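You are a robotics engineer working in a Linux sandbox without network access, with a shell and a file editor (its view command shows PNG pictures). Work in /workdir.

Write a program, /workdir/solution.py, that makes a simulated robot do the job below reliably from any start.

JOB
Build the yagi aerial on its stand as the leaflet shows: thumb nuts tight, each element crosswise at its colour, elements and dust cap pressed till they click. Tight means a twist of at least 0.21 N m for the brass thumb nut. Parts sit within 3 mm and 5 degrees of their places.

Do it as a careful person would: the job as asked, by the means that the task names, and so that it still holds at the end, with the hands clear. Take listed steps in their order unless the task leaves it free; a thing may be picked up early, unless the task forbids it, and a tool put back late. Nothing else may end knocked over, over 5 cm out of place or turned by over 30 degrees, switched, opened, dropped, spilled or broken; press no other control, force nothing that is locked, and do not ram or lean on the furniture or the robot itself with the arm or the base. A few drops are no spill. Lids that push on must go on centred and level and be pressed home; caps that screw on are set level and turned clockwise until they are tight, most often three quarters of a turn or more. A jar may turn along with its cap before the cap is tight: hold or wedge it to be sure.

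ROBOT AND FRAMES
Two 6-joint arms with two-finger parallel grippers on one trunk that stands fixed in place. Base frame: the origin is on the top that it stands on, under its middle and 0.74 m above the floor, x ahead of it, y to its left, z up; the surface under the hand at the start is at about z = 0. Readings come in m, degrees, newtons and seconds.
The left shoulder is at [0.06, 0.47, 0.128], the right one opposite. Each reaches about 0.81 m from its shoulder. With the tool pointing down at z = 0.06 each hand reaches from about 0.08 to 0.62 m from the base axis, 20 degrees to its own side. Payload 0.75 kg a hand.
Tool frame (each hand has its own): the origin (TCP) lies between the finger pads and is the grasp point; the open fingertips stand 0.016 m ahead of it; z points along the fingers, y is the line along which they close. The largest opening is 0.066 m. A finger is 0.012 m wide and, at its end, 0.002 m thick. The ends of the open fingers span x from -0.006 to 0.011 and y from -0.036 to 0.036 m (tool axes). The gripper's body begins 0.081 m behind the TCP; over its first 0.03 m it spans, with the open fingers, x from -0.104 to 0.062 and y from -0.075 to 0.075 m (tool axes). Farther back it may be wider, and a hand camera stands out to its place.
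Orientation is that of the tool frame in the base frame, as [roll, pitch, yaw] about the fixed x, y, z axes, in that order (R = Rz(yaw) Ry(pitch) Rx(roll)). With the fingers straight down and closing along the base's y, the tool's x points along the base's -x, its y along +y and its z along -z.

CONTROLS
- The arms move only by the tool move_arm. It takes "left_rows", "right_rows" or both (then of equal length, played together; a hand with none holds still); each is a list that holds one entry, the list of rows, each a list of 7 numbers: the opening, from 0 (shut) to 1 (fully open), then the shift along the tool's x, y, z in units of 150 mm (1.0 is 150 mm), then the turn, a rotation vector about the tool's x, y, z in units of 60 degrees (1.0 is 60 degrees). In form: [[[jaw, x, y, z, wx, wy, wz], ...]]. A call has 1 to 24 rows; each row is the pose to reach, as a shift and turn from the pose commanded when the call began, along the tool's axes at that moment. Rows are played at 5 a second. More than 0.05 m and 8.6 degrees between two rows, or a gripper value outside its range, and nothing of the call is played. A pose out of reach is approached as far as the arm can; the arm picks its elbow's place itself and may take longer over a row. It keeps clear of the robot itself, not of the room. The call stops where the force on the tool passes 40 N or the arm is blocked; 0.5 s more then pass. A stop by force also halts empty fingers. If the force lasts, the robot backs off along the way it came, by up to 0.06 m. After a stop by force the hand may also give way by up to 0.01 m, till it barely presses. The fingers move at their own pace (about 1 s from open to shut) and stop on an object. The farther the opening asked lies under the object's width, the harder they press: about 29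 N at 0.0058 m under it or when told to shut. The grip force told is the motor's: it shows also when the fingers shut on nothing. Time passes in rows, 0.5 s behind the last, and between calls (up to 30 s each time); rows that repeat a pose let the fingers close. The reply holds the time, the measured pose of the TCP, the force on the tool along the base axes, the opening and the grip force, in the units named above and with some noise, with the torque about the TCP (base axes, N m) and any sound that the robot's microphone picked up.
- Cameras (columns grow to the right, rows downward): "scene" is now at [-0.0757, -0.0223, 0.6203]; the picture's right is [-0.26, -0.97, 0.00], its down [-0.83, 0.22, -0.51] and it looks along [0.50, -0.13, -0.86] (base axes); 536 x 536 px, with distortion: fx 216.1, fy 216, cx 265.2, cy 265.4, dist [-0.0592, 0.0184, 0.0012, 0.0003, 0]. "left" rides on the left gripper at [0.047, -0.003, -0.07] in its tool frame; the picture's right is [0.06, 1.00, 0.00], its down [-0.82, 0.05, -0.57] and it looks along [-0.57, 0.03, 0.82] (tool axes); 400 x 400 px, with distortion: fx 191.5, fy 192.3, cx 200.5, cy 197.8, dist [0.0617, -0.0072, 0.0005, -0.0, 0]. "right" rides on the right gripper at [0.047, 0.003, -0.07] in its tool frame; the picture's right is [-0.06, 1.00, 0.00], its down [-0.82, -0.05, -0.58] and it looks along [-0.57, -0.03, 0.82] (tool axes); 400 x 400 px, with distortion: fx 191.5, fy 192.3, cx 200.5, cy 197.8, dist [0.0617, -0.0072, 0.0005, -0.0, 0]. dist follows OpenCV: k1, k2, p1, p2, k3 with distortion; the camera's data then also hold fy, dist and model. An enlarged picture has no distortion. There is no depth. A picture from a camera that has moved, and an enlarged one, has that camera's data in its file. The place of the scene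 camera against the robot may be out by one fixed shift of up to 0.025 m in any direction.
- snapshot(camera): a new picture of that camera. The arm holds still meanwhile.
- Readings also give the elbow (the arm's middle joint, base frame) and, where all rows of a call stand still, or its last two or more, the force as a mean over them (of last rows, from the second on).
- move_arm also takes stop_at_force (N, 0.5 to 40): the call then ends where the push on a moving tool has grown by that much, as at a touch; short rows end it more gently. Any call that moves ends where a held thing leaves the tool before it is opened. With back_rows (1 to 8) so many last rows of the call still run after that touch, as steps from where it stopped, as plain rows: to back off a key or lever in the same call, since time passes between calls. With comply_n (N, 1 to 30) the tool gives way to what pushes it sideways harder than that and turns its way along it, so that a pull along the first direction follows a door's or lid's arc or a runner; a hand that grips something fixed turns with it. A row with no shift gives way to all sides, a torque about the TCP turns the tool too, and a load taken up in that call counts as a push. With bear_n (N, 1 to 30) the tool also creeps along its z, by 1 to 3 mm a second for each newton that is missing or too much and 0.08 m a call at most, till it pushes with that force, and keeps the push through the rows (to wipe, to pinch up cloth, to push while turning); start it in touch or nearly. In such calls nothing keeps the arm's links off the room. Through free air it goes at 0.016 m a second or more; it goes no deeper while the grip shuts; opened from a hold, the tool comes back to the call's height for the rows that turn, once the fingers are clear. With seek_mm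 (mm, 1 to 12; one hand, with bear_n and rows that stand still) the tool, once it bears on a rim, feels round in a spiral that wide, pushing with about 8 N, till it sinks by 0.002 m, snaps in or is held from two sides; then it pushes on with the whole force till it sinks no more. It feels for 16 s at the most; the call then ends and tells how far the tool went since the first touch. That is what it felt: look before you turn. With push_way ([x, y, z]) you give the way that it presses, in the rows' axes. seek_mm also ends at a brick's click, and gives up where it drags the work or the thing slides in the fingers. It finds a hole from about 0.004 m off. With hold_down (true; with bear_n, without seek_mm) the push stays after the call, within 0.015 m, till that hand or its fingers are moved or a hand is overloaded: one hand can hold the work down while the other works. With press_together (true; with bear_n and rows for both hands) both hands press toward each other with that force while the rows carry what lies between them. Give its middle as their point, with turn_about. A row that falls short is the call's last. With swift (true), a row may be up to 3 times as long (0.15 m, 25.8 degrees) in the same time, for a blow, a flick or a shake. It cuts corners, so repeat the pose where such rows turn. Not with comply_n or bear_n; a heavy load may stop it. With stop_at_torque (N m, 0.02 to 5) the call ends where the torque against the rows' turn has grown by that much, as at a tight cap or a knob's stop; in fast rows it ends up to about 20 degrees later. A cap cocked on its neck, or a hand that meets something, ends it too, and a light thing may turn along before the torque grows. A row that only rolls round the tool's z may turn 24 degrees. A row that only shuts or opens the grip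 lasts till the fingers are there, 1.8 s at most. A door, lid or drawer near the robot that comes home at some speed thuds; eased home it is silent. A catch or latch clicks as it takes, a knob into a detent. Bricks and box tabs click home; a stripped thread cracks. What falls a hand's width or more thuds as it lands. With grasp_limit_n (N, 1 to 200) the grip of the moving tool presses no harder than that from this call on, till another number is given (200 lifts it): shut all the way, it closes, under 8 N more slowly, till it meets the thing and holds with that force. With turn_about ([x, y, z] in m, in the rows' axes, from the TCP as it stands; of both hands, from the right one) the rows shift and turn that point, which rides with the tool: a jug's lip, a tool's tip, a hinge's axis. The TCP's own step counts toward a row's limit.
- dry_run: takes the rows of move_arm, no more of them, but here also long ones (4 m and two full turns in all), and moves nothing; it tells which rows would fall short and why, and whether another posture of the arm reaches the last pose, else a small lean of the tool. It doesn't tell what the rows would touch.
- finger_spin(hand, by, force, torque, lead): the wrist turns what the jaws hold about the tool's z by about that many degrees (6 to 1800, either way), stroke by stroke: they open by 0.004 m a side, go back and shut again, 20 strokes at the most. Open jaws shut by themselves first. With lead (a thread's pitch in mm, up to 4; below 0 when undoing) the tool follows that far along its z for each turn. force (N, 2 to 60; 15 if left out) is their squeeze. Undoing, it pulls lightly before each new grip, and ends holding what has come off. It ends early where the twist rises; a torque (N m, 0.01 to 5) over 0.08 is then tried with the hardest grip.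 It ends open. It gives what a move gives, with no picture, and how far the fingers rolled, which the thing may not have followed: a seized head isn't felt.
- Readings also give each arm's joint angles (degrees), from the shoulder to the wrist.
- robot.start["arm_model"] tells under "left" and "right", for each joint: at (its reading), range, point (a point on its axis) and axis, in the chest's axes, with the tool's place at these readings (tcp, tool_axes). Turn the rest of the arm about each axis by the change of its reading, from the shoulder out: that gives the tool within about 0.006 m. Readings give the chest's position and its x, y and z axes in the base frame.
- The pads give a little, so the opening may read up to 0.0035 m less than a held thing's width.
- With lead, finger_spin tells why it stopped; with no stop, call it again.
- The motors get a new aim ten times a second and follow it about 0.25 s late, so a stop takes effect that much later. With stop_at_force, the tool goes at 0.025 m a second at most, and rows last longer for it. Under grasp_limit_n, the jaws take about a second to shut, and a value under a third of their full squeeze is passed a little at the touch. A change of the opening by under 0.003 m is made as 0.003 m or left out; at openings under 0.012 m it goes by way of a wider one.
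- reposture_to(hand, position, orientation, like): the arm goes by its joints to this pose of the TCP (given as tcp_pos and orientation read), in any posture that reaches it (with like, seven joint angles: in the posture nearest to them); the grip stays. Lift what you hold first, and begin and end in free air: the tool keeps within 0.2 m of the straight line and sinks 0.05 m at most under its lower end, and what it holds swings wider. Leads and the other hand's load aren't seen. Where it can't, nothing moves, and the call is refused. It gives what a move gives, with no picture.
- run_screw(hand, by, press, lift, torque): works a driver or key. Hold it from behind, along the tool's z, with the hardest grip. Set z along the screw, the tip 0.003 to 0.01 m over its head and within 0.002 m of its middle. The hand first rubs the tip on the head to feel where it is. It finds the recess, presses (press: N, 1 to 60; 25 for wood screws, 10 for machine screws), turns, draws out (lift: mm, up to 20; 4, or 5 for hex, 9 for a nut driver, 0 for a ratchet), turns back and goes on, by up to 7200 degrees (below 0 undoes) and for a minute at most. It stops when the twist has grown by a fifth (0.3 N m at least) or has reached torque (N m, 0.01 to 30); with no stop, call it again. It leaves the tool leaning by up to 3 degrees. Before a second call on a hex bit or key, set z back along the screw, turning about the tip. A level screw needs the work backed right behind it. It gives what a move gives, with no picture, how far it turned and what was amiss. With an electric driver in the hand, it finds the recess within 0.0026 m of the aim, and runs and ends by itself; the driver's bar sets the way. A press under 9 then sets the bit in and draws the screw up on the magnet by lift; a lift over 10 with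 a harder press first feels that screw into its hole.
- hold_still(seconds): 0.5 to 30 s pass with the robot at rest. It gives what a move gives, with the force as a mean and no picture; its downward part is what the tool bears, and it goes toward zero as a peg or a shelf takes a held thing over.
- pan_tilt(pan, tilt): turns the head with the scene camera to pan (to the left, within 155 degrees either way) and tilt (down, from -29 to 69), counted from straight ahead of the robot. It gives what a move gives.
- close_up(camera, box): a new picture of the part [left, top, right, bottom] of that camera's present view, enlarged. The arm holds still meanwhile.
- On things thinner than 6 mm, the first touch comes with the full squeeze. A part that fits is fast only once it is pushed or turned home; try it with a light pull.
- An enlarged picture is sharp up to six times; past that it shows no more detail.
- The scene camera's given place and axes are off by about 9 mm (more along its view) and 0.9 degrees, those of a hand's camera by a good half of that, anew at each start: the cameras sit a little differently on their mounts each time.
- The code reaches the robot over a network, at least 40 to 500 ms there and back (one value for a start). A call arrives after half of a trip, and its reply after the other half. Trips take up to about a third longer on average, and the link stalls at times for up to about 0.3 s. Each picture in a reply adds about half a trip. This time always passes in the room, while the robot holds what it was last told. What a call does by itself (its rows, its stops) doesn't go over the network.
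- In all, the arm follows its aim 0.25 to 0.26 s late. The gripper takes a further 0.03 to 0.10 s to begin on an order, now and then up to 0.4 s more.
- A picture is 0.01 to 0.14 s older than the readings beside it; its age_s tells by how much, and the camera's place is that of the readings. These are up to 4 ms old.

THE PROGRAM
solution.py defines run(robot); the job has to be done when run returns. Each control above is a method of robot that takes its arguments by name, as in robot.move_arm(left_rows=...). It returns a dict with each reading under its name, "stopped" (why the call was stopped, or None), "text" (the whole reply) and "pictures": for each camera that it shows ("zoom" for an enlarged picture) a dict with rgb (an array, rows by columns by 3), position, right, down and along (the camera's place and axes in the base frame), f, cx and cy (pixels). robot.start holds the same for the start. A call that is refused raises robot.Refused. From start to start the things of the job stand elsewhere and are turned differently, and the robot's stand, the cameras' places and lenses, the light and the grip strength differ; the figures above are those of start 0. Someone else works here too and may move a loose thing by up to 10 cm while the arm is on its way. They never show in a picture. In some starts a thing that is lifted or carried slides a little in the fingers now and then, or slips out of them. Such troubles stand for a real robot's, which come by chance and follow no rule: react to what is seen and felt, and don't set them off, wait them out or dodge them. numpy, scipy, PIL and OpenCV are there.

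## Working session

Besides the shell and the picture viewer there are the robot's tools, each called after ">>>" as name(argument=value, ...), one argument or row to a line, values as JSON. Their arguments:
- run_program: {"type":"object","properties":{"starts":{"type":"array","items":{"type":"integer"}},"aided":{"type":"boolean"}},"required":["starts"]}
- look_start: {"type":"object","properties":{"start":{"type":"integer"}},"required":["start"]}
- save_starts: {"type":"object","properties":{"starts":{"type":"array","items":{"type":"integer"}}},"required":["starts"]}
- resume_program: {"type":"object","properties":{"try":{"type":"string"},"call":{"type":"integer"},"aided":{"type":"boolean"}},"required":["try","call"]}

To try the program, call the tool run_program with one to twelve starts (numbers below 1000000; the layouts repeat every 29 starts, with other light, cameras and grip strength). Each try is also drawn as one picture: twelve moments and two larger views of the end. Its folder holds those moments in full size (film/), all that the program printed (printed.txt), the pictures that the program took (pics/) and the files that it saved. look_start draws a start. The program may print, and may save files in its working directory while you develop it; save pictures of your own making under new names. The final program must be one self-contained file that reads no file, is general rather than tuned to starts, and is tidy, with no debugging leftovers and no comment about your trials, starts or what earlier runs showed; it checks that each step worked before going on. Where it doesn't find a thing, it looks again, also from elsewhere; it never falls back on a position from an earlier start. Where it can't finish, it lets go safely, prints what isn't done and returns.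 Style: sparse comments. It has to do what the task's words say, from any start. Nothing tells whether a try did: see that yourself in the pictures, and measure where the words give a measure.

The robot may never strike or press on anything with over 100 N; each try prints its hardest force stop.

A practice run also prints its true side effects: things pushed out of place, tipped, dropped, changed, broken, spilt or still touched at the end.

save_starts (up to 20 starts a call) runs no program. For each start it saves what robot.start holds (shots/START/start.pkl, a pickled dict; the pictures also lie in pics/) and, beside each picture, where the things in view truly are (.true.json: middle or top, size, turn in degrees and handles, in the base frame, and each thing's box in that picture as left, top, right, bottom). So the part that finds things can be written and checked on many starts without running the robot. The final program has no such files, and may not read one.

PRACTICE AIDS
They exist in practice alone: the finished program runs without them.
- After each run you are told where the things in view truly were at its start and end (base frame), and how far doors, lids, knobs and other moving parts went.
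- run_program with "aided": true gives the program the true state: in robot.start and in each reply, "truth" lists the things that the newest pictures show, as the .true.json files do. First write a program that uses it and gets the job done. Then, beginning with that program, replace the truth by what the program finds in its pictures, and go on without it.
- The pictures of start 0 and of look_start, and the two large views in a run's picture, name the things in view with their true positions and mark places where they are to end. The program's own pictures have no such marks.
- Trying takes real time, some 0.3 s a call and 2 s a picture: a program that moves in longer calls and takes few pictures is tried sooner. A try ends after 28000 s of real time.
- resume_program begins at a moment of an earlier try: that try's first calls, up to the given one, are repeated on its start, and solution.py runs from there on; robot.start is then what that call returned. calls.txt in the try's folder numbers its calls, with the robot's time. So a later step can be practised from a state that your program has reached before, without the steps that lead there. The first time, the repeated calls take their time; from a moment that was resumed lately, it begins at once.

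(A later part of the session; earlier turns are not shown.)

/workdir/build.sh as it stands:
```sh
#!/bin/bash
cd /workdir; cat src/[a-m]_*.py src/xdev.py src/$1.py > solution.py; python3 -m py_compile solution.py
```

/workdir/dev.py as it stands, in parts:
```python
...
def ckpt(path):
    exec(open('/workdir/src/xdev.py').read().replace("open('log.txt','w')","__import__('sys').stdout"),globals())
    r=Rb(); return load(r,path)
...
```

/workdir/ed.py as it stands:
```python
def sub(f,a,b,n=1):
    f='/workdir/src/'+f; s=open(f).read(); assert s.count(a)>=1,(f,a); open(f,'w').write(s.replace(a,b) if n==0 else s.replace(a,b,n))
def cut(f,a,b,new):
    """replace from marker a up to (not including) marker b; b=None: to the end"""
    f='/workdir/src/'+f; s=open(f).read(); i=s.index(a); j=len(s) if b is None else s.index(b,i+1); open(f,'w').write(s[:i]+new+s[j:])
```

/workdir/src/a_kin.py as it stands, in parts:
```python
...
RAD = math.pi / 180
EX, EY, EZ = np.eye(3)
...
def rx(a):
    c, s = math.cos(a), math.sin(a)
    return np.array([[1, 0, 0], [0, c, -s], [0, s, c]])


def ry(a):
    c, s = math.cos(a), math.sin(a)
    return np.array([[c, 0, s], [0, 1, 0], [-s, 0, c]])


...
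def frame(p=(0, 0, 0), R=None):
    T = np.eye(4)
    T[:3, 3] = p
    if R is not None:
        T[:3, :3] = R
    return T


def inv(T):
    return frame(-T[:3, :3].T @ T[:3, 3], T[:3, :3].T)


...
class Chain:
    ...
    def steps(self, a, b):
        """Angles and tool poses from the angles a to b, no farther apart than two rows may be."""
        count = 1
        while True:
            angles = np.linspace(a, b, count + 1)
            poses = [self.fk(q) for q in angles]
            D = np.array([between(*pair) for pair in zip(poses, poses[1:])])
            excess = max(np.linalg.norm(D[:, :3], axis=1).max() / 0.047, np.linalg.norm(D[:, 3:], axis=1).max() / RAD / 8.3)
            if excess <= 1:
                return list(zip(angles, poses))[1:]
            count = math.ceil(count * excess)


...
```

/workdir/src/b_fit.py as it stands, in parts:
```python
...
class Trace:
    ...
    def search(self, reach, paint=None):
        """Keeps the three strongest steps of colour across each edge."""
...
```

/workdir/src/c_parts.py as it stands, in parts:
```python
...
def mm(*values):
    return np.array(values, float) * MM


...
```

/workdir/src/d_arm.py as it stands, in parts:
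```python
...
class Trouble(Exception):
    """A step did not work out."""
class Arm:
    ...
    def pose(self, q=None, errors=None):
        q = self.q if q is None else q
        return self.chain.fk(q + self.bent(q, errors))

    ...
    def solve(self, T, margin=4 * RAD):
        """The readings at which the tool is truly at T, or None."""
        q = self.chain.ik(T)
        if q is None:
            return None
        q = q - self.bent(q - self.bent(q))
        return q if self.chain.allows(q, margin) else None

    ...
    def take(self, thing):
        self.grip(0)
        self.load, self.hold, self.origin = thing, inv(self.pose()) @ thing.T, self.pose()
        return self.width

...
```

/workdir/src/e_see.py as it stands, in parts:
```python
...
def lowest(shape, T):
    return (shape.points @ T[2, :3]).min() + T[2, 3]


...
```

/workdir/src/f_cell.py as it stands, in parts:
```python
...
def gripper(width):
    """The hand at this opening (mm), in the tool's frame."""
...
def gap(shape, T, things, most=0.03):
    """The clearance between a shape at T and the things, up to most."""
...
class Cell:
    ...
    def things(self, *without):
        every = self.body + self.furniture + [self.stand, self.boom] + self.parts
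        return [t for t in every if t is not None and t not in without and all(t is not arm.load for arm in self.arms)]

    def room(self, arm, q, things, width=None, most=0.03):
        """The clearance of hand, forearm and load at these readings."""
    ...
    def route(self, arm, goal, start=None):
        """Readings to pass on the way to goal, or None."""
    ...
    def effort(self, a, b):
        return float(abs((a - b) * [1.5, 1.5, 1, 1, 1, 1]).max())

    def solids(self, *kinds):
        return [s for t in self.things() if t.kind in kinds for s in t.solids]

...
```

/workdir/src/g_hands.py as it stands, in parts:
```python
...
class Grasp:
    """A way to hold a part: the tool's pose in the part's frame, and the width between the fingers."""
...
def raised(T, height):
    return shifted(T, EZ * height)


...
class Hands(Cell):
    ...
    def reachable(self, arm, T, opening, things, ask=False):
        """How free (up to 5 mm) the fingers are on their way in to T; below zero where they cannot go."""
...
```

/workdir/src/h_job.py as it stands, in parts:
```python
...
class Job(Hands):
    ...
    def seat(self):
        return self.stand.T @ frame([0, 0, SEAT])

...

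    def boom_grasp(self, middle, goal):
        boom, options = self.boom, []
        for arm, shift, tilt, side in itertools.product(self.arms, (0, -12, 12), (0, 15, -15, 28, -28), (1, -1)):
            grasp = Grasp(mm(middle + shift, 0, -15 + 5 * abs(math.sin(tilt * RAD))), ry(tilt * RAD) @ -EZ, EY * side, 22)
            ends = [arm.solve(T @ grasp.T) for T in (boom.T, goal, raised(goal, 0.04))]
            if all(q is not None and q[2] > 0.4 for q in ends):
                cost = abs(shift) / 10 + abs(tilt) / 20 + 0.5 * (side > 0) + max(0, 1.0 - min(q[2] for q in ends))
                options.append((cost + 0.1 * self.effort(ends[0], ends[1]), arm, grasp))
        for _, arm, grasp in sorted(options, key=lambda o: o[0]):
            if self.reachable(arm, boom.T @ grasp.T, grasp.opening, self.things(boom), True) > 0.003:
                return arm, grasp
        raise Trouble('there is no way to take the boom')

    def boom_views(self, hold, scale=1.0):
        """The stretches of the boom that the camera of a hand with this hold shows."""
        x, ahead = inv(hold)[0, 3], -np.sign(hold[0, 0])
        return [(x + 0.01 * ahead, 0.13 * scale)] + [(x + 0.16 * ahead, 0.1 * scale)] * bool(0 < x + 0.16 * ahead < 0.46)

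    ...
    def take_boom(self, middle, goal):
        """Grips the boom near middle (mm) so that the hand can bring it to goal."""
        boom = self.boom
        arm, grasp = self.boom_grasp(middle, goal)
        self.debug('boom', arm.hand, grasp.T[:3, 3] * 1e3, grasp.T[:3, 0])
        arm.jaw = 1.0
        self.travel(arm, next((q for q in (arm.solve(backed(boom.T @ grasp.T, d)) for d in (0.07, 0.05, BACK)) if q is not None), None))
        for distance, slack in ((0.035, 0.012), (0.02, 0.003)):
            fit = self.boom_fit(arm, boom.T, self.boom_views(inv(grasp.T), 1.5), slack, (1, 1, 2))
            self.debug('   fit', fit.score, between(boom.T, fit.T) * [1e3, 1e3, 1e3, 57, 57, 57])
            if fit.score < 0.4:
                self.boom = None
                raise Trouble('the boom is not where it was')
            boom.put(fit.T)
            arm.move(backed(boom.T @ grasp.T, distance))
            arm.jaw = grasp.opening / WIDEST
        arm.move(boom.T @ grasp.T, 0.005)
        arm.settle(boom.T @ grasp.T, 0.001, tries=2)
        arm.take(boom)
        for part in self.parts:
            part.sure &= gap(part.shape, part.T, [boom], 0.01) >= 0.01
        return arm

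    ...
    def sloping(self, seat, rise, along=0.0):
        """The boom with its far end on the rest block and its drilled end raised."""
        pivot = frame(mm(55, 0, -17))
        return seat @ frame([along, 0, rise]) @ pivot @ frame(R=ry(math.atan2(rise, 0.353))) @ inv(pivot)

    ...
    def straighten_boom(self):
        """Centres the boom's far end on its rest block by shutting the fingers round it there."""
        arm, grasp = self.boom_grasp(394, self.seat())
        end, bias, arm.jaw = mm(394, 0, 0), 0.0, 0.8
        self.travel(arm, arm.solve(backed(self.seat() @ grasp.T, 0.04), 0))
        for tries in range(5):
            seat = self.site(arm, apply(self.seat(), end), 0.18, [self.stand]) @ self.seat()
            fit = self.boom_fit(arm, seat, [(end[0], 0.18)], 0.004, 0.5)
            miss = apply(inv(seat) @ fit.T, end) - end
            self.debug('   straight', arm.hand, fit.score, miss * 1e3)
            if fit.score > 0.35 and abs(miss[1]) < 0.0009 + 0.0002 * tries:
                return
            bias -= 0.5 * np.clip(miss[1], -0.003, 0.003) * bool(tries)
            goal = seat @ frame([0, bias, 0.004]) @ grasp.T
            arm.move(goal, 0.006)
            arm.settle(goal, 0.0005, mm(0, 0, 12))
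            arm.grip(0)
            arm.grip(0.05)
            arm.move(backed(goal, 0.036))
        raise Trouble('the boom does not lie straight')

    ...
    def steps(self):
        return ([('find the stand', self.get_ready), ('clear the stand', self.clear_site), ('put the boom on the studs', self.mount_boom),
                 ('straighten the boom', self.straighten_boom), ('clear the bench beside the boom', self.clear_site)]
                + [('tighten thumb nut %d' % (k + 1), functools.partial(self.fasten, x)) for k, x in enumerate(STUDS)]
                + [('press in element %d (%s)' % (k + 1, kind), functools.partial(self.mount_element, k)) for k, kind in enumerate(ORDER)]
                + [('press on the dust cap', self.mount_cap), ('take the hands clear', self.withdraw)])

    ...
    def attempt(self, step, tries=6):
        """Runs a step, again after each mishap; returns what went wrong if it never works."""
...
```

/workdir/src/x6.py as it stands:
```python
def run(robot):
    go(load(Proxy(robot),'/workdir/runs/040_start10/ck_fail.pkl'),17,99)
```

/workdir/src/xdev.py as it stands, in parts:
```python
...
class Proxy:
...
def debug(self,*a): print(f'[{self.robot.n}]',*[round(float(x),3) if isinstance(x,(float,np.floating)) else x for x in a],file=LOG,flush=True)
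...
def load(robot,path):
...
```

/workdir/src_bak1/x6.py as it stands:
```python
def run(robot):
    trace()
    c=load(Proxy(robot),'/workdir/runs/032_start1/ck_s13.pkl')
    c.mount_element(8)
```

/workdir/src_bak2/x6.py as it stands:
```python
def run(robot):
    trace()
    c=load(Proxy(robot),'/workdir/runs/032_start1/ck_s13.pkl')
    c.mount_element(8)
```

```bash
cd /workdir && cat > t.py <<'E'
from dev import *
c=ckpt('runs/046_start23/ck_s1.pkl')
print(c.furniture[0].solids[0].corners*1e3)
boom=c.boom; arm=c.arms[1]
for side in (1,-1):
    grasp = Grasp(mm(228, 0, -15), -EZ, EY * side, 22)
    T=boom.T@grasp.T
    hand=gripper(36)
    print(side,[ (t.kind,round(gap(hand,T,[t],0.05)*1e3,1)) for t in c.things(boom) if gap(hand,T,[t],0.05)<0.05], lowest(hand,T))
E
python3 t.py; sed -n '/^def find_furniture/,/^def blobs/p' src/e_see.py; python3 - <<'E'
import json,glob
for s in range(29):
    d=json.load(open(glob.glob(f'/workdir/shots/{s}/pics/*scene.true.json')[0]))
    d=d if isinstance(d,list) else d.get('things',d)
    o=[(t['name'],t.get('middle'),t.get('turn'),t.get('size')) for t in d if 'leaflet' in t['name'] or 'boom' in t['name']]
    print(s,o)
E
```

```text
[[ 467.87 -227.1     0.31]
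 [ 486.44  204.56    0.31]
 [ 671.68 -235.87    0.33]
 [ 690.25  195.79    0.33]
 [ 551.77 -230.71  270.32]
 [ 570.34  200.95  270.32]
 [ 581.75 -232.    270.32]
 [ 600.31  199.66  270.32]]
1 [('furniture', np.float64(-1.3)), ('red', np.float64(47.3))] 0.005308256855973702
-1 [('furniture', np.float64(-1.4))] 0.005308256855973702
def find_furniture(views, hidden):
    """The leaflet, the cartons and the wooden blocks, as (shape, pose)."""
    found = []
    plan = Plan(views, ['white'], 0.0, (0.3, 0), 1.5, 0.003, hidden)
    for outline in plan.patches(0, 0.012):
        hull = cv2.approxPolyDP(cv2.convexHull(outline), 0.008, True)[:, 0].astype(float)
        sides = [pair for pair in zip(hull, np.roll(hull, 1, 0)) if np.linalg.norm(pair[0] - pair[1]) > 0.2]
        a, b = sorted(min(sides or [hull[:2]], key=lambda pair: pair[0][0] + pair[1][0]), key=lambda p: p[1])
        shape, half = Shape(0), max(np.linalg.norm(b - a), 0.42) / 2 + 0.004
        shape.solids = [Solid([[x, y, z] for x, z in ((-0.004, 0), (0.2, 0), (0.08, 0.27), (0.11, 0.27)) for y in (-half, half)])]
        found.append((shape, frame([*(a + b) / 2, 0], rz(heading(b - a) - math.pi / 2))))
    plan = Plan(views, ['wood'], 0.015, (0.3, 0), 1.36, 0.002, hidden)
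    for outline in plan.patches(0, 0.004):
        centre, size, angle = cv2.minAreaRect(outline)
        T = frame([*centre, 0], rz((angle + (90 if size[0] < size[1] else 0)) * RAD))
        if outline[:, 0].max() > BENCH[1] + 0.08:
            shape = Shape(0)
            shape.solids = [block([outline[:, 0].min() + 0.005, outline[:, 1].min(), 0], [0.9, outline[:, 1].max(), 0.11])]
            found.append((shape, np.eye(4)))
        else:
            shapes = [box_shape(length, 0.06, 0.02) for length in (0.192, 0.224)]
            fit, shape = max(((fit_long(views, s, [T], doubt((0.01, 0.01, 0.003), (1, 1, 3))), s) for s in shapes), key=lambda f: f[0].score)
            found.append((shape, frame([*fit.T[:2, 3], 0], rz(heading(fit.T[:, 0])))))
    return found


def blobs(view, hidden):
0 [('aerial boom', None, None, [0.49, 0.022, 0.02])]
1 [('aerial boom', None, None, [0.49, 0.022, 0.02])]
2 [('aerial boom', None, None, [0.49, 0.022, 0.02])]
3 [('aerial boom', None, None, [0.49, 0.022, 0.02])]
4 [('aerial boom', None, None, [0.49, 0.022, 0.02])]
5 [('aerial boom', None, None, [0.49, 0.022, 0.02])]
6 [('aerial boom', None, None, [0.49, 0.022, 0.02])]
7 [('aerial boom', None, None, [0.49, 0.022, 0.02])]
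8 [('aerial boom', None, None, [0.49, 0.022, 0.02])]
9 [('aerial boom', None, None, [0.49, 0.022, 0.02])]
10 [('aerial boom', None, None, [0.49, 0.022, 0.02])]
11 [('aerial boom', None, None, [0.49, 0.022, 0.02])]
12 [('aerial boom', None, None, [0.49, 0.022, 0.02])]
13 [('aerial boom', None, None, [0.49, 0.022, 0.02])]
14 [('aerial boom', None, None, [0.49, 0.022, 0.02])]
15 [('aerial boom', None, None, [0.49, 0.022, 0.02])]
16 [('aerial boom', None, None, [0.49, 0.022, 0.02])]
17 [('aerial boom', None, None, [0.49, 0.022, 0.02])]
18 [('aerial boom', None, None, [0.49, 0.022, 0.02])]
19 [('aerial boom', None, None, [0.49, 0.022, 0.02])]
20 [('aerial boom', None, None, [0.49, 0.022, 0.02])]
21 [('aerial boom', None, None, [0.49, 0.022, 0.02])]
22 [('aerial boom', None, None, [0.49, 0.022, 0.02])]
23 [('aerial boom', None, None, [0.49, 0.022, 0.02])]
24 [('aerial boom', None, None, [0.49, 0.022, 0.02])]
25 [('aerial boom', None, None, [0.49, 0.022, 0.02])]
26 [('aerial boom', None, None, [0.49, 0.022, 0.02])]
27 [('aerial boom', None, None, [0.49, 0.022, 0.02])]
28 [('aerial boom', None, None, [0.49, 0.022, 0.02])]
```

View /workdir/runs/046_start23/film.png

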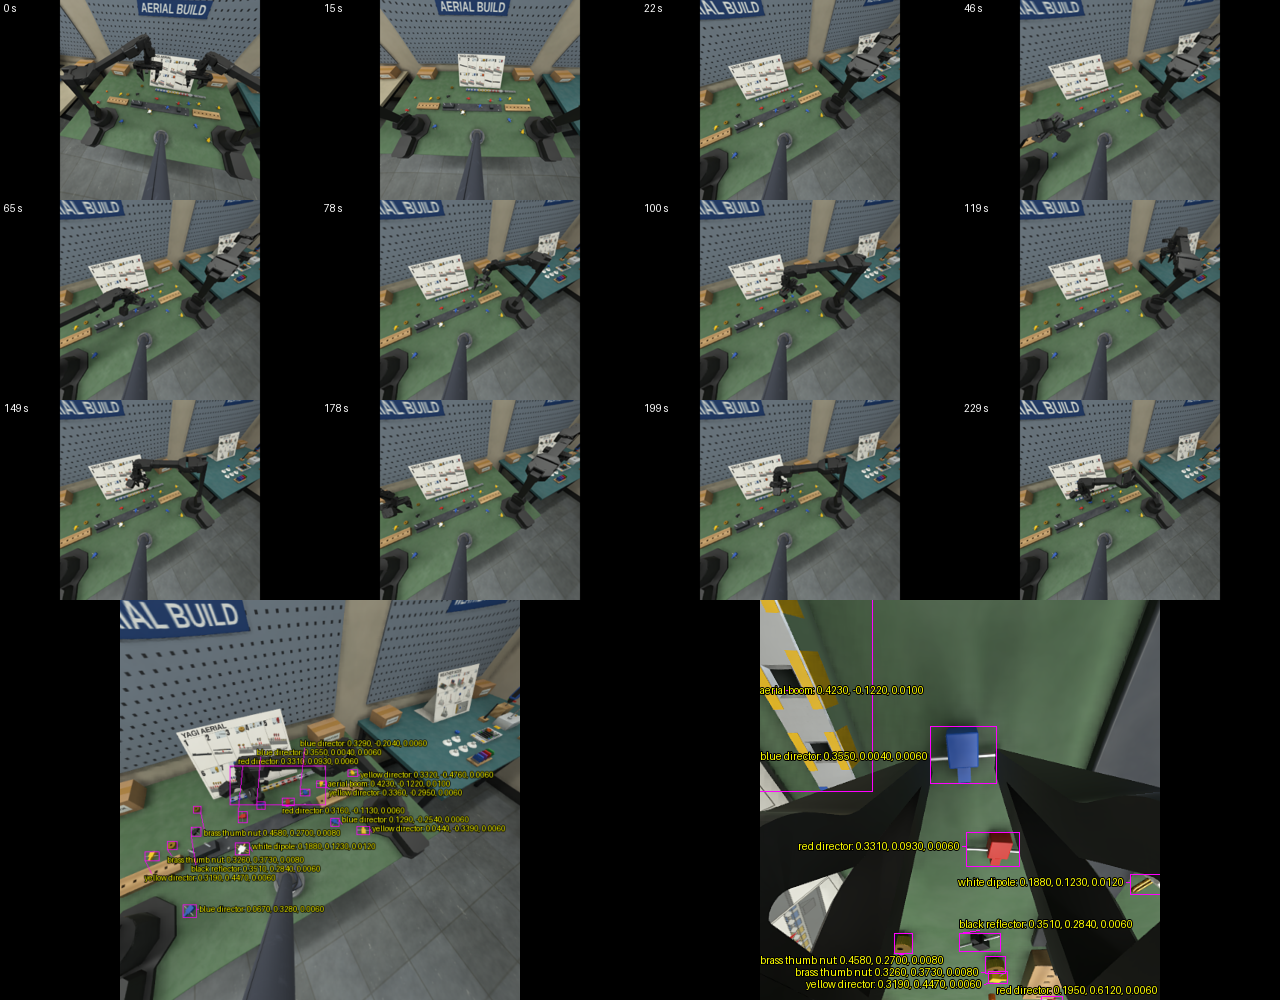

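```bash
cd /workdir && cp -r src src_bak3 && cat > t.py <<'E'
from ed import *
cut('h_job.py','    def boom_grasp(self, middle, goal):','    def boom_views','''    def boom_grasp(self, middle, goal):
        """An arm, a grasp near middle (mm) that serves till goal, and the roll that this grasp gives the boom."""
        boom, options, axis = self.boom, [], frame(mm(0, 0, -10))
        for arm, shift, tilt, lean, side in itertools.product(self.arms, (0, -12, 12), (0, 15, -15, 28, -28), (0, 9, -9, 15, -15), (1, -1)):
            grasp = Grasp(mm(middle + shift, 0, -15 + 5 * abs(math.sin(tilt * RAD)) + abs(lean) / 6), ry(tilt * RAD) @ -EZ, EY * side, 22)
            roll = axis @ frame(R=rx(lean * RAD)) @ inv(axis)
            ends = [arm.solve(T @ grasp.T) for T in (boom.T @ roll, goal, raised(goal, 0.04))]
            if all(q is not None and q[2] > 0.4 for q in ends) and not (lean and boom.T[2, 3] > 0.04):
                cost = abs(shift) / 10 + abs(tilt) / 20 + abs(lean) / 3 + 0.5 * (side > 0) + 2.5 * max(0, 1.0 - min(q[2] for q in ends))
                options.append((cost + 0.1 * self.effort(ends[0], ends[1]) + self.dice.uniform(0, 0.7) * self.failures, arm, grasp, roll))
        for _, arm, grasp, roll in sorted(options, key=lambda o: o[0]):
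            if self.reachable(arm, boom.T @ roll @ grasp.T, grasp.opening, self.things(boom), True) > 0.003:
                return arm, grasp, roll
        raise Trouble('there is no way to take the boom')

''')
sub('h_job.py','''        arm, grasp = self.boom_grasp(middle, goal)
        self.debug('boom', arm.hand, grasp.T[:3, 3] * 1e3, grasp.T[:3, 0])
''','''        arm, grasp, roll = self.boom_grasp(middle, goal)
        grasp.T = roll @ grasp.T
        self.debug('boom', arm.hand, grasp.T[:3, 3] * 1e3, grasp.T[:3, 2])
''')
sub('h_job.py','''        arm.take(boom)
''','''        arm.take(boom)
        arm.hold = arm.hold @ roll
''')
sub('h_job.py','arm, grasp = self.boom_grasp(394, self.seat())','arm, grasp, _ = self.boom_grasp(394, self.seat())')
sub('a_kin.py','''            excess = max(np.linalg.norm(D[:, :3], axis=1).max() / 0.047, np.linalg.norm(D[:, 3:], axis=1).max() / RAD / 8.3)
''','''            excess = max(np.linalg.norm(D[:, :3], axis=1).max() / 0.047, np.linalg.norm(D[:, 3:], axis=1).max() / RAD / 8.3,
                         abs(b - a)[1:3].max() / count / np.clip(0.12 * min(a[2], b[2]), 0.05, 0.15))
''')
E
python3 t.py; cat ed.py; cat > t.py <<'E'
from dev import *
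for r in ('046_start23','046_start28'):
    c=ckpt(f'runs/{r}/ck_s1.pkl')
    goal=c.sloping(c.seat(),0.0323,0.012)
    t=time.time()
    arm,g,roll=c.boom_grasp(228,goal)
    print(arm.hand,(roll@g.T)[:3,2],g.T[:3,3],time.time()-t)
    arm.q=arm.solve(raised(c.boom.T@roll@g.T,0.05)); arm.load=c.boom; arm.hold=inv(g.T); arm.width=0.022
    print('q',arm.q/RAD)
    gq=arm.solve(raised(goal,0.025)@inv(arm.hold),0)
    path=c.route(arm,gq); print(time.time()-t)
    for q in path or []: print(q/RAD, arm.pose(q)[:3,3]*1e3, (arm.pose(q)@arm.hold)[:3,0])
    for a,b in zip([arm.q]+path,path):
        S=arm.chain.steps(a,b); print(len(S),min(c.room(arm,q,c.things())*1e3 for q,T in S))
E
python3 t.py
```

```text
def sub(f,a,b,n=1):
    f='/workdir/src/'+f; s=open(f).read(); assert s.count(a)>=1,(f,a); open(f,'w').write(s.replace(a,b) if n==0 else s.replace(a,b,n))
def cut(f,a,b,new):
    """replace from marker a up to (not including) marker b; b=None: to the end"""
    f='/workdir/src/'+f; s=open(f).read(); i=s.index(a); j=len(s) if b is None else s.index(b,i+1); open(f,'w').write(s[:i]+new+s[j:])
right [ 0.   -0.16 -0.99] [0.22 0.   0.  ] 0.1499018669128418
q [ 45.9   28.52  79.77  -7.93  67.15 141.76]
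0.8613874912261963
[ 45.9   25.23  70.04  -7.42  80.07 140.09] [ 422.48 -123.9   150.  ] [0.02 1.   0.  ]
[ 41.39 -19.33 109.64  -0.59  91.18 141.76] [ 250.1  -299.93  230.05] [0.15 0.99 0.  ]
[ 41.39 -19.33 109.64  -0.59  91.18 -19.54] [ 250.11 -300.15  229.99] [-0.46 -0.89  0.  ]
[ 69.44  36.    51.62   1.33  88.79 -19.27] [240.16  39.79 150.  ] [ 0.01 -1.   -0.09]
[ 69.44  36.39  59.63   1.37  80.4  -19.54] [240.16  39.79 104.54] [ 0.01 -1.   -0.09]
2 30.0
6 30.0
20 30.0
10 30.0
2 24.448591968995697
right [-0.26  0.   -0.97] [0.23 0.   0.  ] 0.1136624813079834
q [ 45.48  40.28  60.06  11.94  68.18 -35.23]
0.16697406768798828
[ 45.48  39.14  54.98  11.62  74.32 -34.23] [440.34 -32.46 110.  ] [-0.17 -0.98  0.  ]
[ 57.86  21.03  86.37  15.43  56.38 -35.48] [296.46 -15.16 110.  ] [-0.01 -1.   -0.09]
[ 57.86  21.36  86.98  15.57  55.46 -35.72] [296.46 -15.16 104.35] [-0.01 -1.   -0.09]
1 30.0
5 28.909348984941673
1 24.448216692457226
```

```bash
cd /workdir && cat res.sh src/x7.py; cat > src/x7.py <<'E'
def run(robot):
    c=load(Proxy(robot),'/workdir/runs/046_start2/ck_s6.pkl')
    print(c.attempt(c.straighten_boom,1))
    arm=c.arms[1]
    print(c.attempt(c.withdraw,1))
E
./build.sh x7
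```

```text
#!/bin/bash
# res.sh RUN CKPT FIRST [LAST]: build a program that resumes from a checkpoint
cd /workdir; echo "def run(robot):
    go(load(Proxy(robot),'/workdir/runs/$1/ck_$2.pkl'),$3,${4:-99})" > src/x6.py; ./build.sh x6; grep "CHECKPOINT $2 " runs/$1/log.txt
def run(robot):
    c=Job(Proxy(robot)); out=[]
    for arm in c.arms: arm.sync()
    B=pickle.load(open('/workdir/B.pkl','rb'))
    for k,(hand,centre,az,z,yaw,lean,T) in enumerate(B[::4]):
        arm=c.arms[hand=='right']
        if k==12: c.park(c.arms[0]); c.park(c.arms[1])
        for d in (-0.002,0.006):
            D=inv(arm.order)@shifted(T,rz(az*RAD)@EX*d)
            r=robot.dry_run(**{arm.hand+'_rows':[[[0.55,*(D[:3,3]/0.15),*(rotvec(D[:3,:3])/RAD/60)]]]})['text']
            c.debug(hand,az,z,yaw,lean,d,r)
```

>>> resume_program(
  try="046_start2",
  call=394,
  aided=true,
)

```text
start 2: the program ran to its end; ended at 687 s after 47 calls; force stops 0; side effects: none; picture: runs/047_start2/film.png
truly, at the start (base frame, m): aerial boom middle [0.432, -0.039, 0.01], turned 91.0 degrees; brass thumb nut middle [0.371, 0.239, 0.008], turned -94.0 degrees; brass thumb nut middle [0.367, 0.311, 0.008], turned -80.0 degrees; black reflector middle [0.496, 0.328, 0.006], turned -97.0 degrees; white dipole middle [0.275, -0.002, 0.016], turned -39.0 degrees; red director middle [0.16, 0.322, 0.006], turned 135.0 degrees; red director middle [0.524, 0.247, 0.006], turned 34.0 degrees; red director middle [0.465, -0.617, 0.006], turned 92.0 degrees; yellow director middle [0.181, 0.096, 0.006], turned 172.0 degrees; yellow director middle [0.279, -0.626, 0.006], turned -105.0 degrees; yellow director middle [0.254, -0.2, 0.014], turned -177.0 degrees; yellow director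 middle [0.199, -0.475, 0.006], turned 36.0 degrees; blue director middle [0.109, 0.198, 0.006], turned 119.0 degrees; blue director middle [0.498, -0.431, 0.006], turned 152.0 degrees; blue director middle [0.275, -0.335, 0.015], turned -45.0 degrees; blue director middle [0.406, -0.347, 0.006], turned 56.0 degrees
truly, at the end (base frame, m): aerial boom middle [0.287, -0.1, 0.05], turned -91.0 degrees; brass thumb nut middle [0.29, 0.128, 0.068], turned 131.0 degrees; brass thumb nut middle [0.29, 0.073, 0.068], turned 44.0 degrees; black reflector middle [0.496, 0.328, 0.006], turned -97.0 degrees; white dipole middle [0.162, -0.203, 0.008], turned -90.0 degrees; red director middle [0.16, 0.322, 0.006], turned 135.0 degrees; red director middle [0.524, 0.247, 0.006], turned 34.0 degrees; red director middle [0.465, -0.617, 0.006], turned 92.0 degrees; yellow director middle [0.181, 0.096, 0.006], turned 172.0 degrees; yellow director middle [0.279, -0.626, 0.006], turned -105.0 degrees; yellow director middle [0.254, -0.2, 0.014], turned -177.0 degrees; yellow director middle [0.199, -0.475, 0.006], turned 36.0 degrees; blue director middle [0.109, 0.198, 0.006], turned 119.0 degrees; blue director middle [0.498, -0.431, 0.006], turned 152.0 degrees; blue director middle [0.275, -0.335, 0.015], turned -45.0 degrees; blue director middle [0.406, -0.347, 0.006], turned 56.0 degrees
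the boom does not lie straight
None
```

```bash
cd /workdir && cat runs/047_start2/log.txt | cut -c1-200; grep -n "SAY" runs/046_start2/log.txt | cut -c1-150 | head -20; grep -h -i "stand" shots/2/pics/*scene.true.json | head; python3 - <<'E'
import json,glob
d=json.load(open(glob.glob('/workdir/shots/2/pics/*scene.true.json')[0]))
print(json.dumps(d)[:1500])
E
```

```text
[399]    site 0.696 [-0.28  0.25  2.34  0.21  0.06 -0.03]
[400]    straight right 0.763 [ 0.66 -5.37 -2.01]
[409]    site 0.683 [-0.18  0.12  2.44  0.25  0.03 -0.02]
[410]    straight right 0.763 [ 0.43 -5.34 -1.93]
[417]    site 0.69 [-0.16  0.13  2.55  0.21  0.03 -0.06]
[418]    straight right 0.755 [ 0.6  -5.38 -1.99]
[425]    site 0.686 [-0.28  0.24  2.48  0.22  0.02 -0.06]
[426]    straight right 0.745 [ 0.66 -5.28 -1.91]
[432]    site 0.665 [-0.14 -0.02  2.31  0.27  0.04 -0.03]
[433]    straight right 0.743 [ 0.53 -5.42 -1.67]
[440] TROUBLE the boom does not lie straight
101:   SAY 265 stopped in row 4 (left hand): the torque grew by the amount asked; the commanded pose is now the measured one
106:   SAY 291 stopped in row 11 (left hand): the torque grew by the amount asked; the commanded pose is now the measured one
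138:   SAY 375 stopped in row 17 (left hand): the torque grew by the amount asked; the commanded pose is now the measured one
169:   SAY 448 heard: snap
189:   SAY 484 heard: snap
222:   SAY 556 heard: snap
243:   SAY 595 heard: snap
269:   SAY 664 heard: snap
309:   SAY 736 heard: snap
338:   SAY 797 heard: snap
364:   SAY 858 heard: snap
390:   SAY 914 heard: snap
405:   SAY 956 stopped in row 3 (right hand): the held thing left the tool; the commanded pose is now the measured one
421:   SAY 980 heard: snap
447:   SAY 1028 heard: snap
{"time_s": 0.0, "things": [{"name": "aerial boom", "centre": [0.432, -0.039, 0.01], "size": [0.49, 0.022, 0.02], "yaw": 91.0, "tilt": 0, "foot_top_z": [0.0, 0.02], "box": [136, 190, 316, 234]}, {"name": "brass thumb nut", "centre": [0.371, 0.239, 0.008], "size": [0.03, 0.03, 0.015], "yaw": -94.0, "tilt": 0, "foot_top_z": [0.0, 0.015], "box": [118, 243, 132, 255]}, {"name": "brass thumb nut", "centre": [0.367, 0.311, 0.008], "size": [0.03, 0.03, 0.015], "yaw": -80.0, "tilt": 0, "foot_top_z": [0.0, 0.015], "box": [89, 250, 103, 262]}, {"name": "black reflector", "centre": [0.496, 0.328, 0.006], "size": [0.012, 0.066, 0.033], "yaw": -97.0, "tilt": 90, "foot_top_z": [0.0, 0.012], "box": [86, 209, 100, 229]}, {"name": "white dipole", "centre": [0.275, -0.002, 0.016], "size": [0.016, 0.06, 0.043], "yaw": -39.0, "tilt": 90, "foot_top_z": [0.008, 0.024], "box": [212, 253, 235, 269]}, {"name": "red director", "centre": [0.16, 0.322, 0.006], "size": [0.012, 0.054, 0.033], "yaw": 135.0, "tilt": 90, "foot_top_z": [0.0, 0.012], "box": [77, 328, 96, 344]}, {"name": "red director", "centre": [0.524, 0.247, 0.006], "size": [0.012, 0.054, 0.033], "yaw": 34.0, "tilt": 90, "foot_top_z": [0.0, 0.012], "box": [115, 200, 131, 212]}, {"name": "red director", "centre":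 [0.465, -0.617, 0.006], "size": [0.012, 0.054, 0.033], "yaw": 92.0, "tilt": 90, "foot_top_z": [0.0, 0.012], "box": [409, 164, 422, 178]}, {"name": "yellow director", "centre": [0.181, 0.096, 0.006], "size": [0.012, 0.051, 0.033], "yaw
```

```bash
cd /workdir && sed -i 's/ck_s6/ck_s5/' src/x7.py && ./build.sh x7; cat > t.py <<'E'
import glob,re,numpy as np
out=[]
for d in sorted(glob.glob('runs/04[056]_start*')):
    L=open(d+'/log.txt').read().split('\n'); h=None
    for l in L:
        m=re.search(r'height \[\s*(\S+)\s+(\S+)\s+([-\d.]+)',l)
        if m: h=float(m.group(3))
        if 'STEP' in l: h=None
        m=re.search(r'   roll .*\[\s*(\S+)\s+(\S+)\s+([-\d.]+)\s*\]$',l)
        if m and h is not None and h<3: out.append((float(m.group(3)),h,d[5:],'stopped' in l))
z=np.array([o[0] for o in out]); print(len(z),np.percentile(z,[0,2,10,50,90,100])); print(sorted(out)[:12])
E
python3 t.py
```

```text
174 [75.39   77.1512 78.146  80.2    82.687  86.69  ]
[(75.39, 1.37, '046_start2', True), (76.03, -0.55, '040_start5', True), (76.95, -0.93, '045_start12', False), (77.05, -1.82, '045_start12', True), (77.27, 0.58, '040_start12', True), (77.48, -0.1, '046_start20', True), (77.52, -1.39, '045_start17', True), (77.56, 2.38, '045_start15', False), (77.57, 0.68, '045_start18', False), (77.72, -1.44, '046_start21', True), (77.8, 1.5, '040_start5', False), (77.93, 0.51, '040_start5', True)]
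```

>>> resume_program(
  try="046_start2",
  call=304,
  aided=true,
)

```text
start 2: the program ran to its end; ended at 519 s after 25 calls; force stops 0; side effects: none; picture: runs/048_start2/film.png
truly, at the start (base frame, m): aerial boom middle [0.432, -0.039, 0.01], turned 91.0 degrees; brass thumb nut middle [0.371, 0.239, 0.008], turned -94.0 degrees; brass thumb nut middle [0.367, 0.311, 0.008], turned -80.0 degrees; black reflector middle [0.496, 0.328, 0.006], turned -97.0 degrees; white dipole middle [0.275, -0.002, 0.016], turned -39.0 degrees; red director middle [0.16, 0.322, 0.006], turned 135.0 degrees; red director middle [0.524, 0.247, 0.006], turned 34.0 degrees; red director middle [0.465, -0.617, 0.006], turned 92.0 degrees; yellow director middle [0.181, 0.096, 0.006], turned 172.0 degrees; yellow director middle [0.279, -0.626, 0.006], turned -105.0 degrees; yellow director middle [0.254, -0.2, 0.014], turned -177.0 degrees; yellow director middle [0.199, -0.475, 0.006], turned 36.0 degrees; blue director middle [0.109, 0.198, 0.006], turned 119.0 degrees; blue director middle [0.498, -0.431, 0.006], turned 152.0 degrees; blue director middle [0.275, -0.335, 0.015], turned -45.0 degrees; blue director middle [0.406, -0.347, 0.006], turned 56.0 degrees
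truly, at the end (base frame, m): aerial boom middle [0.29, -0.1, 0.05], turned -90.0 degrees; brass thumb nut middle [0.29, 0.128, 0.068], turned 132.0 degrees; brass thumb nut middle [0.367, 0.311, 0.008], turned -80.0 degrees; black reflector middle [0.496, 0.328, 0.006], turned -97.0 degrees; white dipole middle [0.162, -0.203, 0.008], turned -90.0 degrees; red director middle [0.16, 0.322, 0.006], turned 135.0 degrees; red director middle [0.524, 0.247, 0.006], turned 34.0 degrees; red director middle [0.465, -0.617, 0.006], turned 92.0 degrees; yellow director middle [0.181, 0.096, 0.006], turned 172.0 degrees; yellow director middle [0.279, -0.626, 0.006], turned -105.0 degrees; yellow director middle [0.254, -0.2, 0.014], turned -177.0 degrees; yellow director middle [0.199, -0.475, 0.006], turned 36.0 degrees; blue director middle [0.109, 0.198, 0.006], turned 119.0 degrees; blue director middle [0.498, -0.431, 0.006], turned 152.0 degrees; blue director middle [0.275, -0.335, 0.015], turned -45.0 degrees; blue director middle [0.406, -0.347, 0.006], turned 56.0 degrees
None
None
```

```bash
cd /workdir && cat runs/048_start2/log.txt | cut -c1-200; for r in 040_start13 046_start2; do grep -E "roll|height|wrench" runs/$r/log.txt | cut -c1-200 | sed 's/stopped in row//; s/; the commanded pose is now the measured one//; s/the torque grew by the amount asked/TQ/' | head -40; done | head -40
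```

```text
[308]    site 0.678 [-0.3   0.29  2.48  0.23  0.04 -0.04]
[309]    straight right 0.759 [ 0.59 -5.39 -2.1 ]
[316]    site 0.697 [-0.12  0.28  2.    0.24  0.02 -0.02]
[317]    straight right 0.762 [ 0.69 -1.93 -1.52]
[327]    site 0.728 [ 0.04  0.13  2.15  0.25  0.03 -0.04]
[328]    straight right 0.762 [ 0.65 -0.46 -1.73]
[218]    roll None 164.497 [0.19, 0.11, 0.01] [3.9, -3.7, -9.6] [287.95 326.23  85.38]
[220]    height [-0.69  0.71  4.95]
[224]    roll None 164.232 [-0.08, -0.13, 0.0] [2.5, -0.9, 5.4] [287.19 326.39  82.53]
[226]    height [-0.7   0.89  4.  ]
[230]    roll None 164.022 [0.12, 0.13, 0.05] [0.9, -1.0, -11.1] [287.71 326.37  82.75]
[232]    height [-0.73  0.88  2.98]
[236]    roll None 164.366 [-0.08, -0.12, 0.01] [0.1, -0.7, 3.2] [287.44 326.26  79.85]
[238]    height [-0.72  0.82  1.75]
[243]    roll None 164.354 [0.06, -0.01, -0.03] [0.6, -1.0, -11.3] [288.26 326.27  81.14]
[245]    height [-0.55  0.77  0.7 ]
[250]    roll  6 (left hand): TQ 46.759 [-0.1, -0.26, -0.31] [-1.9, 1.1, -2.1] [287.95 326.5   78.18]
[252]    height [ 0.43 -0.62  0.45]
[261]    wrench [0.   0.14 0.07 0.3  0.31] [-1.2, 1.6, 2.4]
[263]    height [ 0.39 -0.62  0.15]
[302]    roll None 164.0 [-0.05, 0.04, 0.1] [2.7, -0.1, 0.7] [287.74 271.65  83.21]
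[304]    height [-1.56 -0.19  2.72]
[311]    roll None 164.995 [-0.23, -0.01, 0.0] [4.3, -6.0, 1.1] [286.99 271.93  83.55]
[313]    height [-1.23 -0.32  1.48]
[318]    roll None 164.418 [0.17, 0.02, 0.08] [-3.5, 4.0, -0.3] [287.92 271.29  81.39]
[320]    height [-1.44 -0.01  0.49]
[325]    roll None 164.84 [-0.25, -0.04, 0.09] [5.4, -5.6, -3.7] [287.12 271.79  80.65]
[327]    height [-1.52 -0.19 -0.85]
[332]    roll None 164.471 [0.08, -0.15, 0.1] [-2.2, 3.3, 0.6] [287.84 271.53  79.79]
[334]    height [-1.43 -0.32 -1.98]
[341]    roll  6 (left hand): TQ 45.657 [-0.08, -0.08, -0.38] [-2.4, 2.2, 1.8] [288.28 270.66  79.14]
[343]    height [-0.68 -1.68 -2.86]
[353]    wrench [0.   0.26 0.15 0.19 0.34 0.31] [-1.2, 1.8, 3.2]
[355]    height [-0.76 -1.74 -2.72]
[219]    roll None 163.996 [-0.21, -0.02, 0.01] [-0.2, -1.8, 7.8] [281.32 130.17  84.23]
[221]    height [-1.39  1.03  6.99]
[227]    roll None 164.126 [-0.18, -0.13, 0.07] [-3.9, 5.9, 2.4] [280.55 130.49  83.45]
[229]    height [-1.09  0.99  6.1 ]
[234]    roll None 164.262 [0.17, 0.16, 0.06] [6.0, -8.1, 0.2] [282.12 129.57  84.03]
[236]    height [-0.97  1.07  4.66]
[242]    roll None 164.119 [0.17, 0.09, 0.02] [7.9, -10.0, -2.0] [281.84 129.38  81.74]
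[244]    height [-1.26  1.17  3.52]
[249]    roll None 164.401 [0.45, -0.05, -0.03] [-5.2, 6.0, 1.7] [282.74 128.79  81.3 ]
[251]    height [-1.21  1.37  2.42]
[257]    roll None 164.28 [-0.07, 0.21, 0.07] [6.5, -7.9, -1.3] [281.82 129.76  81.09]
[259]    height [-1.16  1.16  1.37]
```

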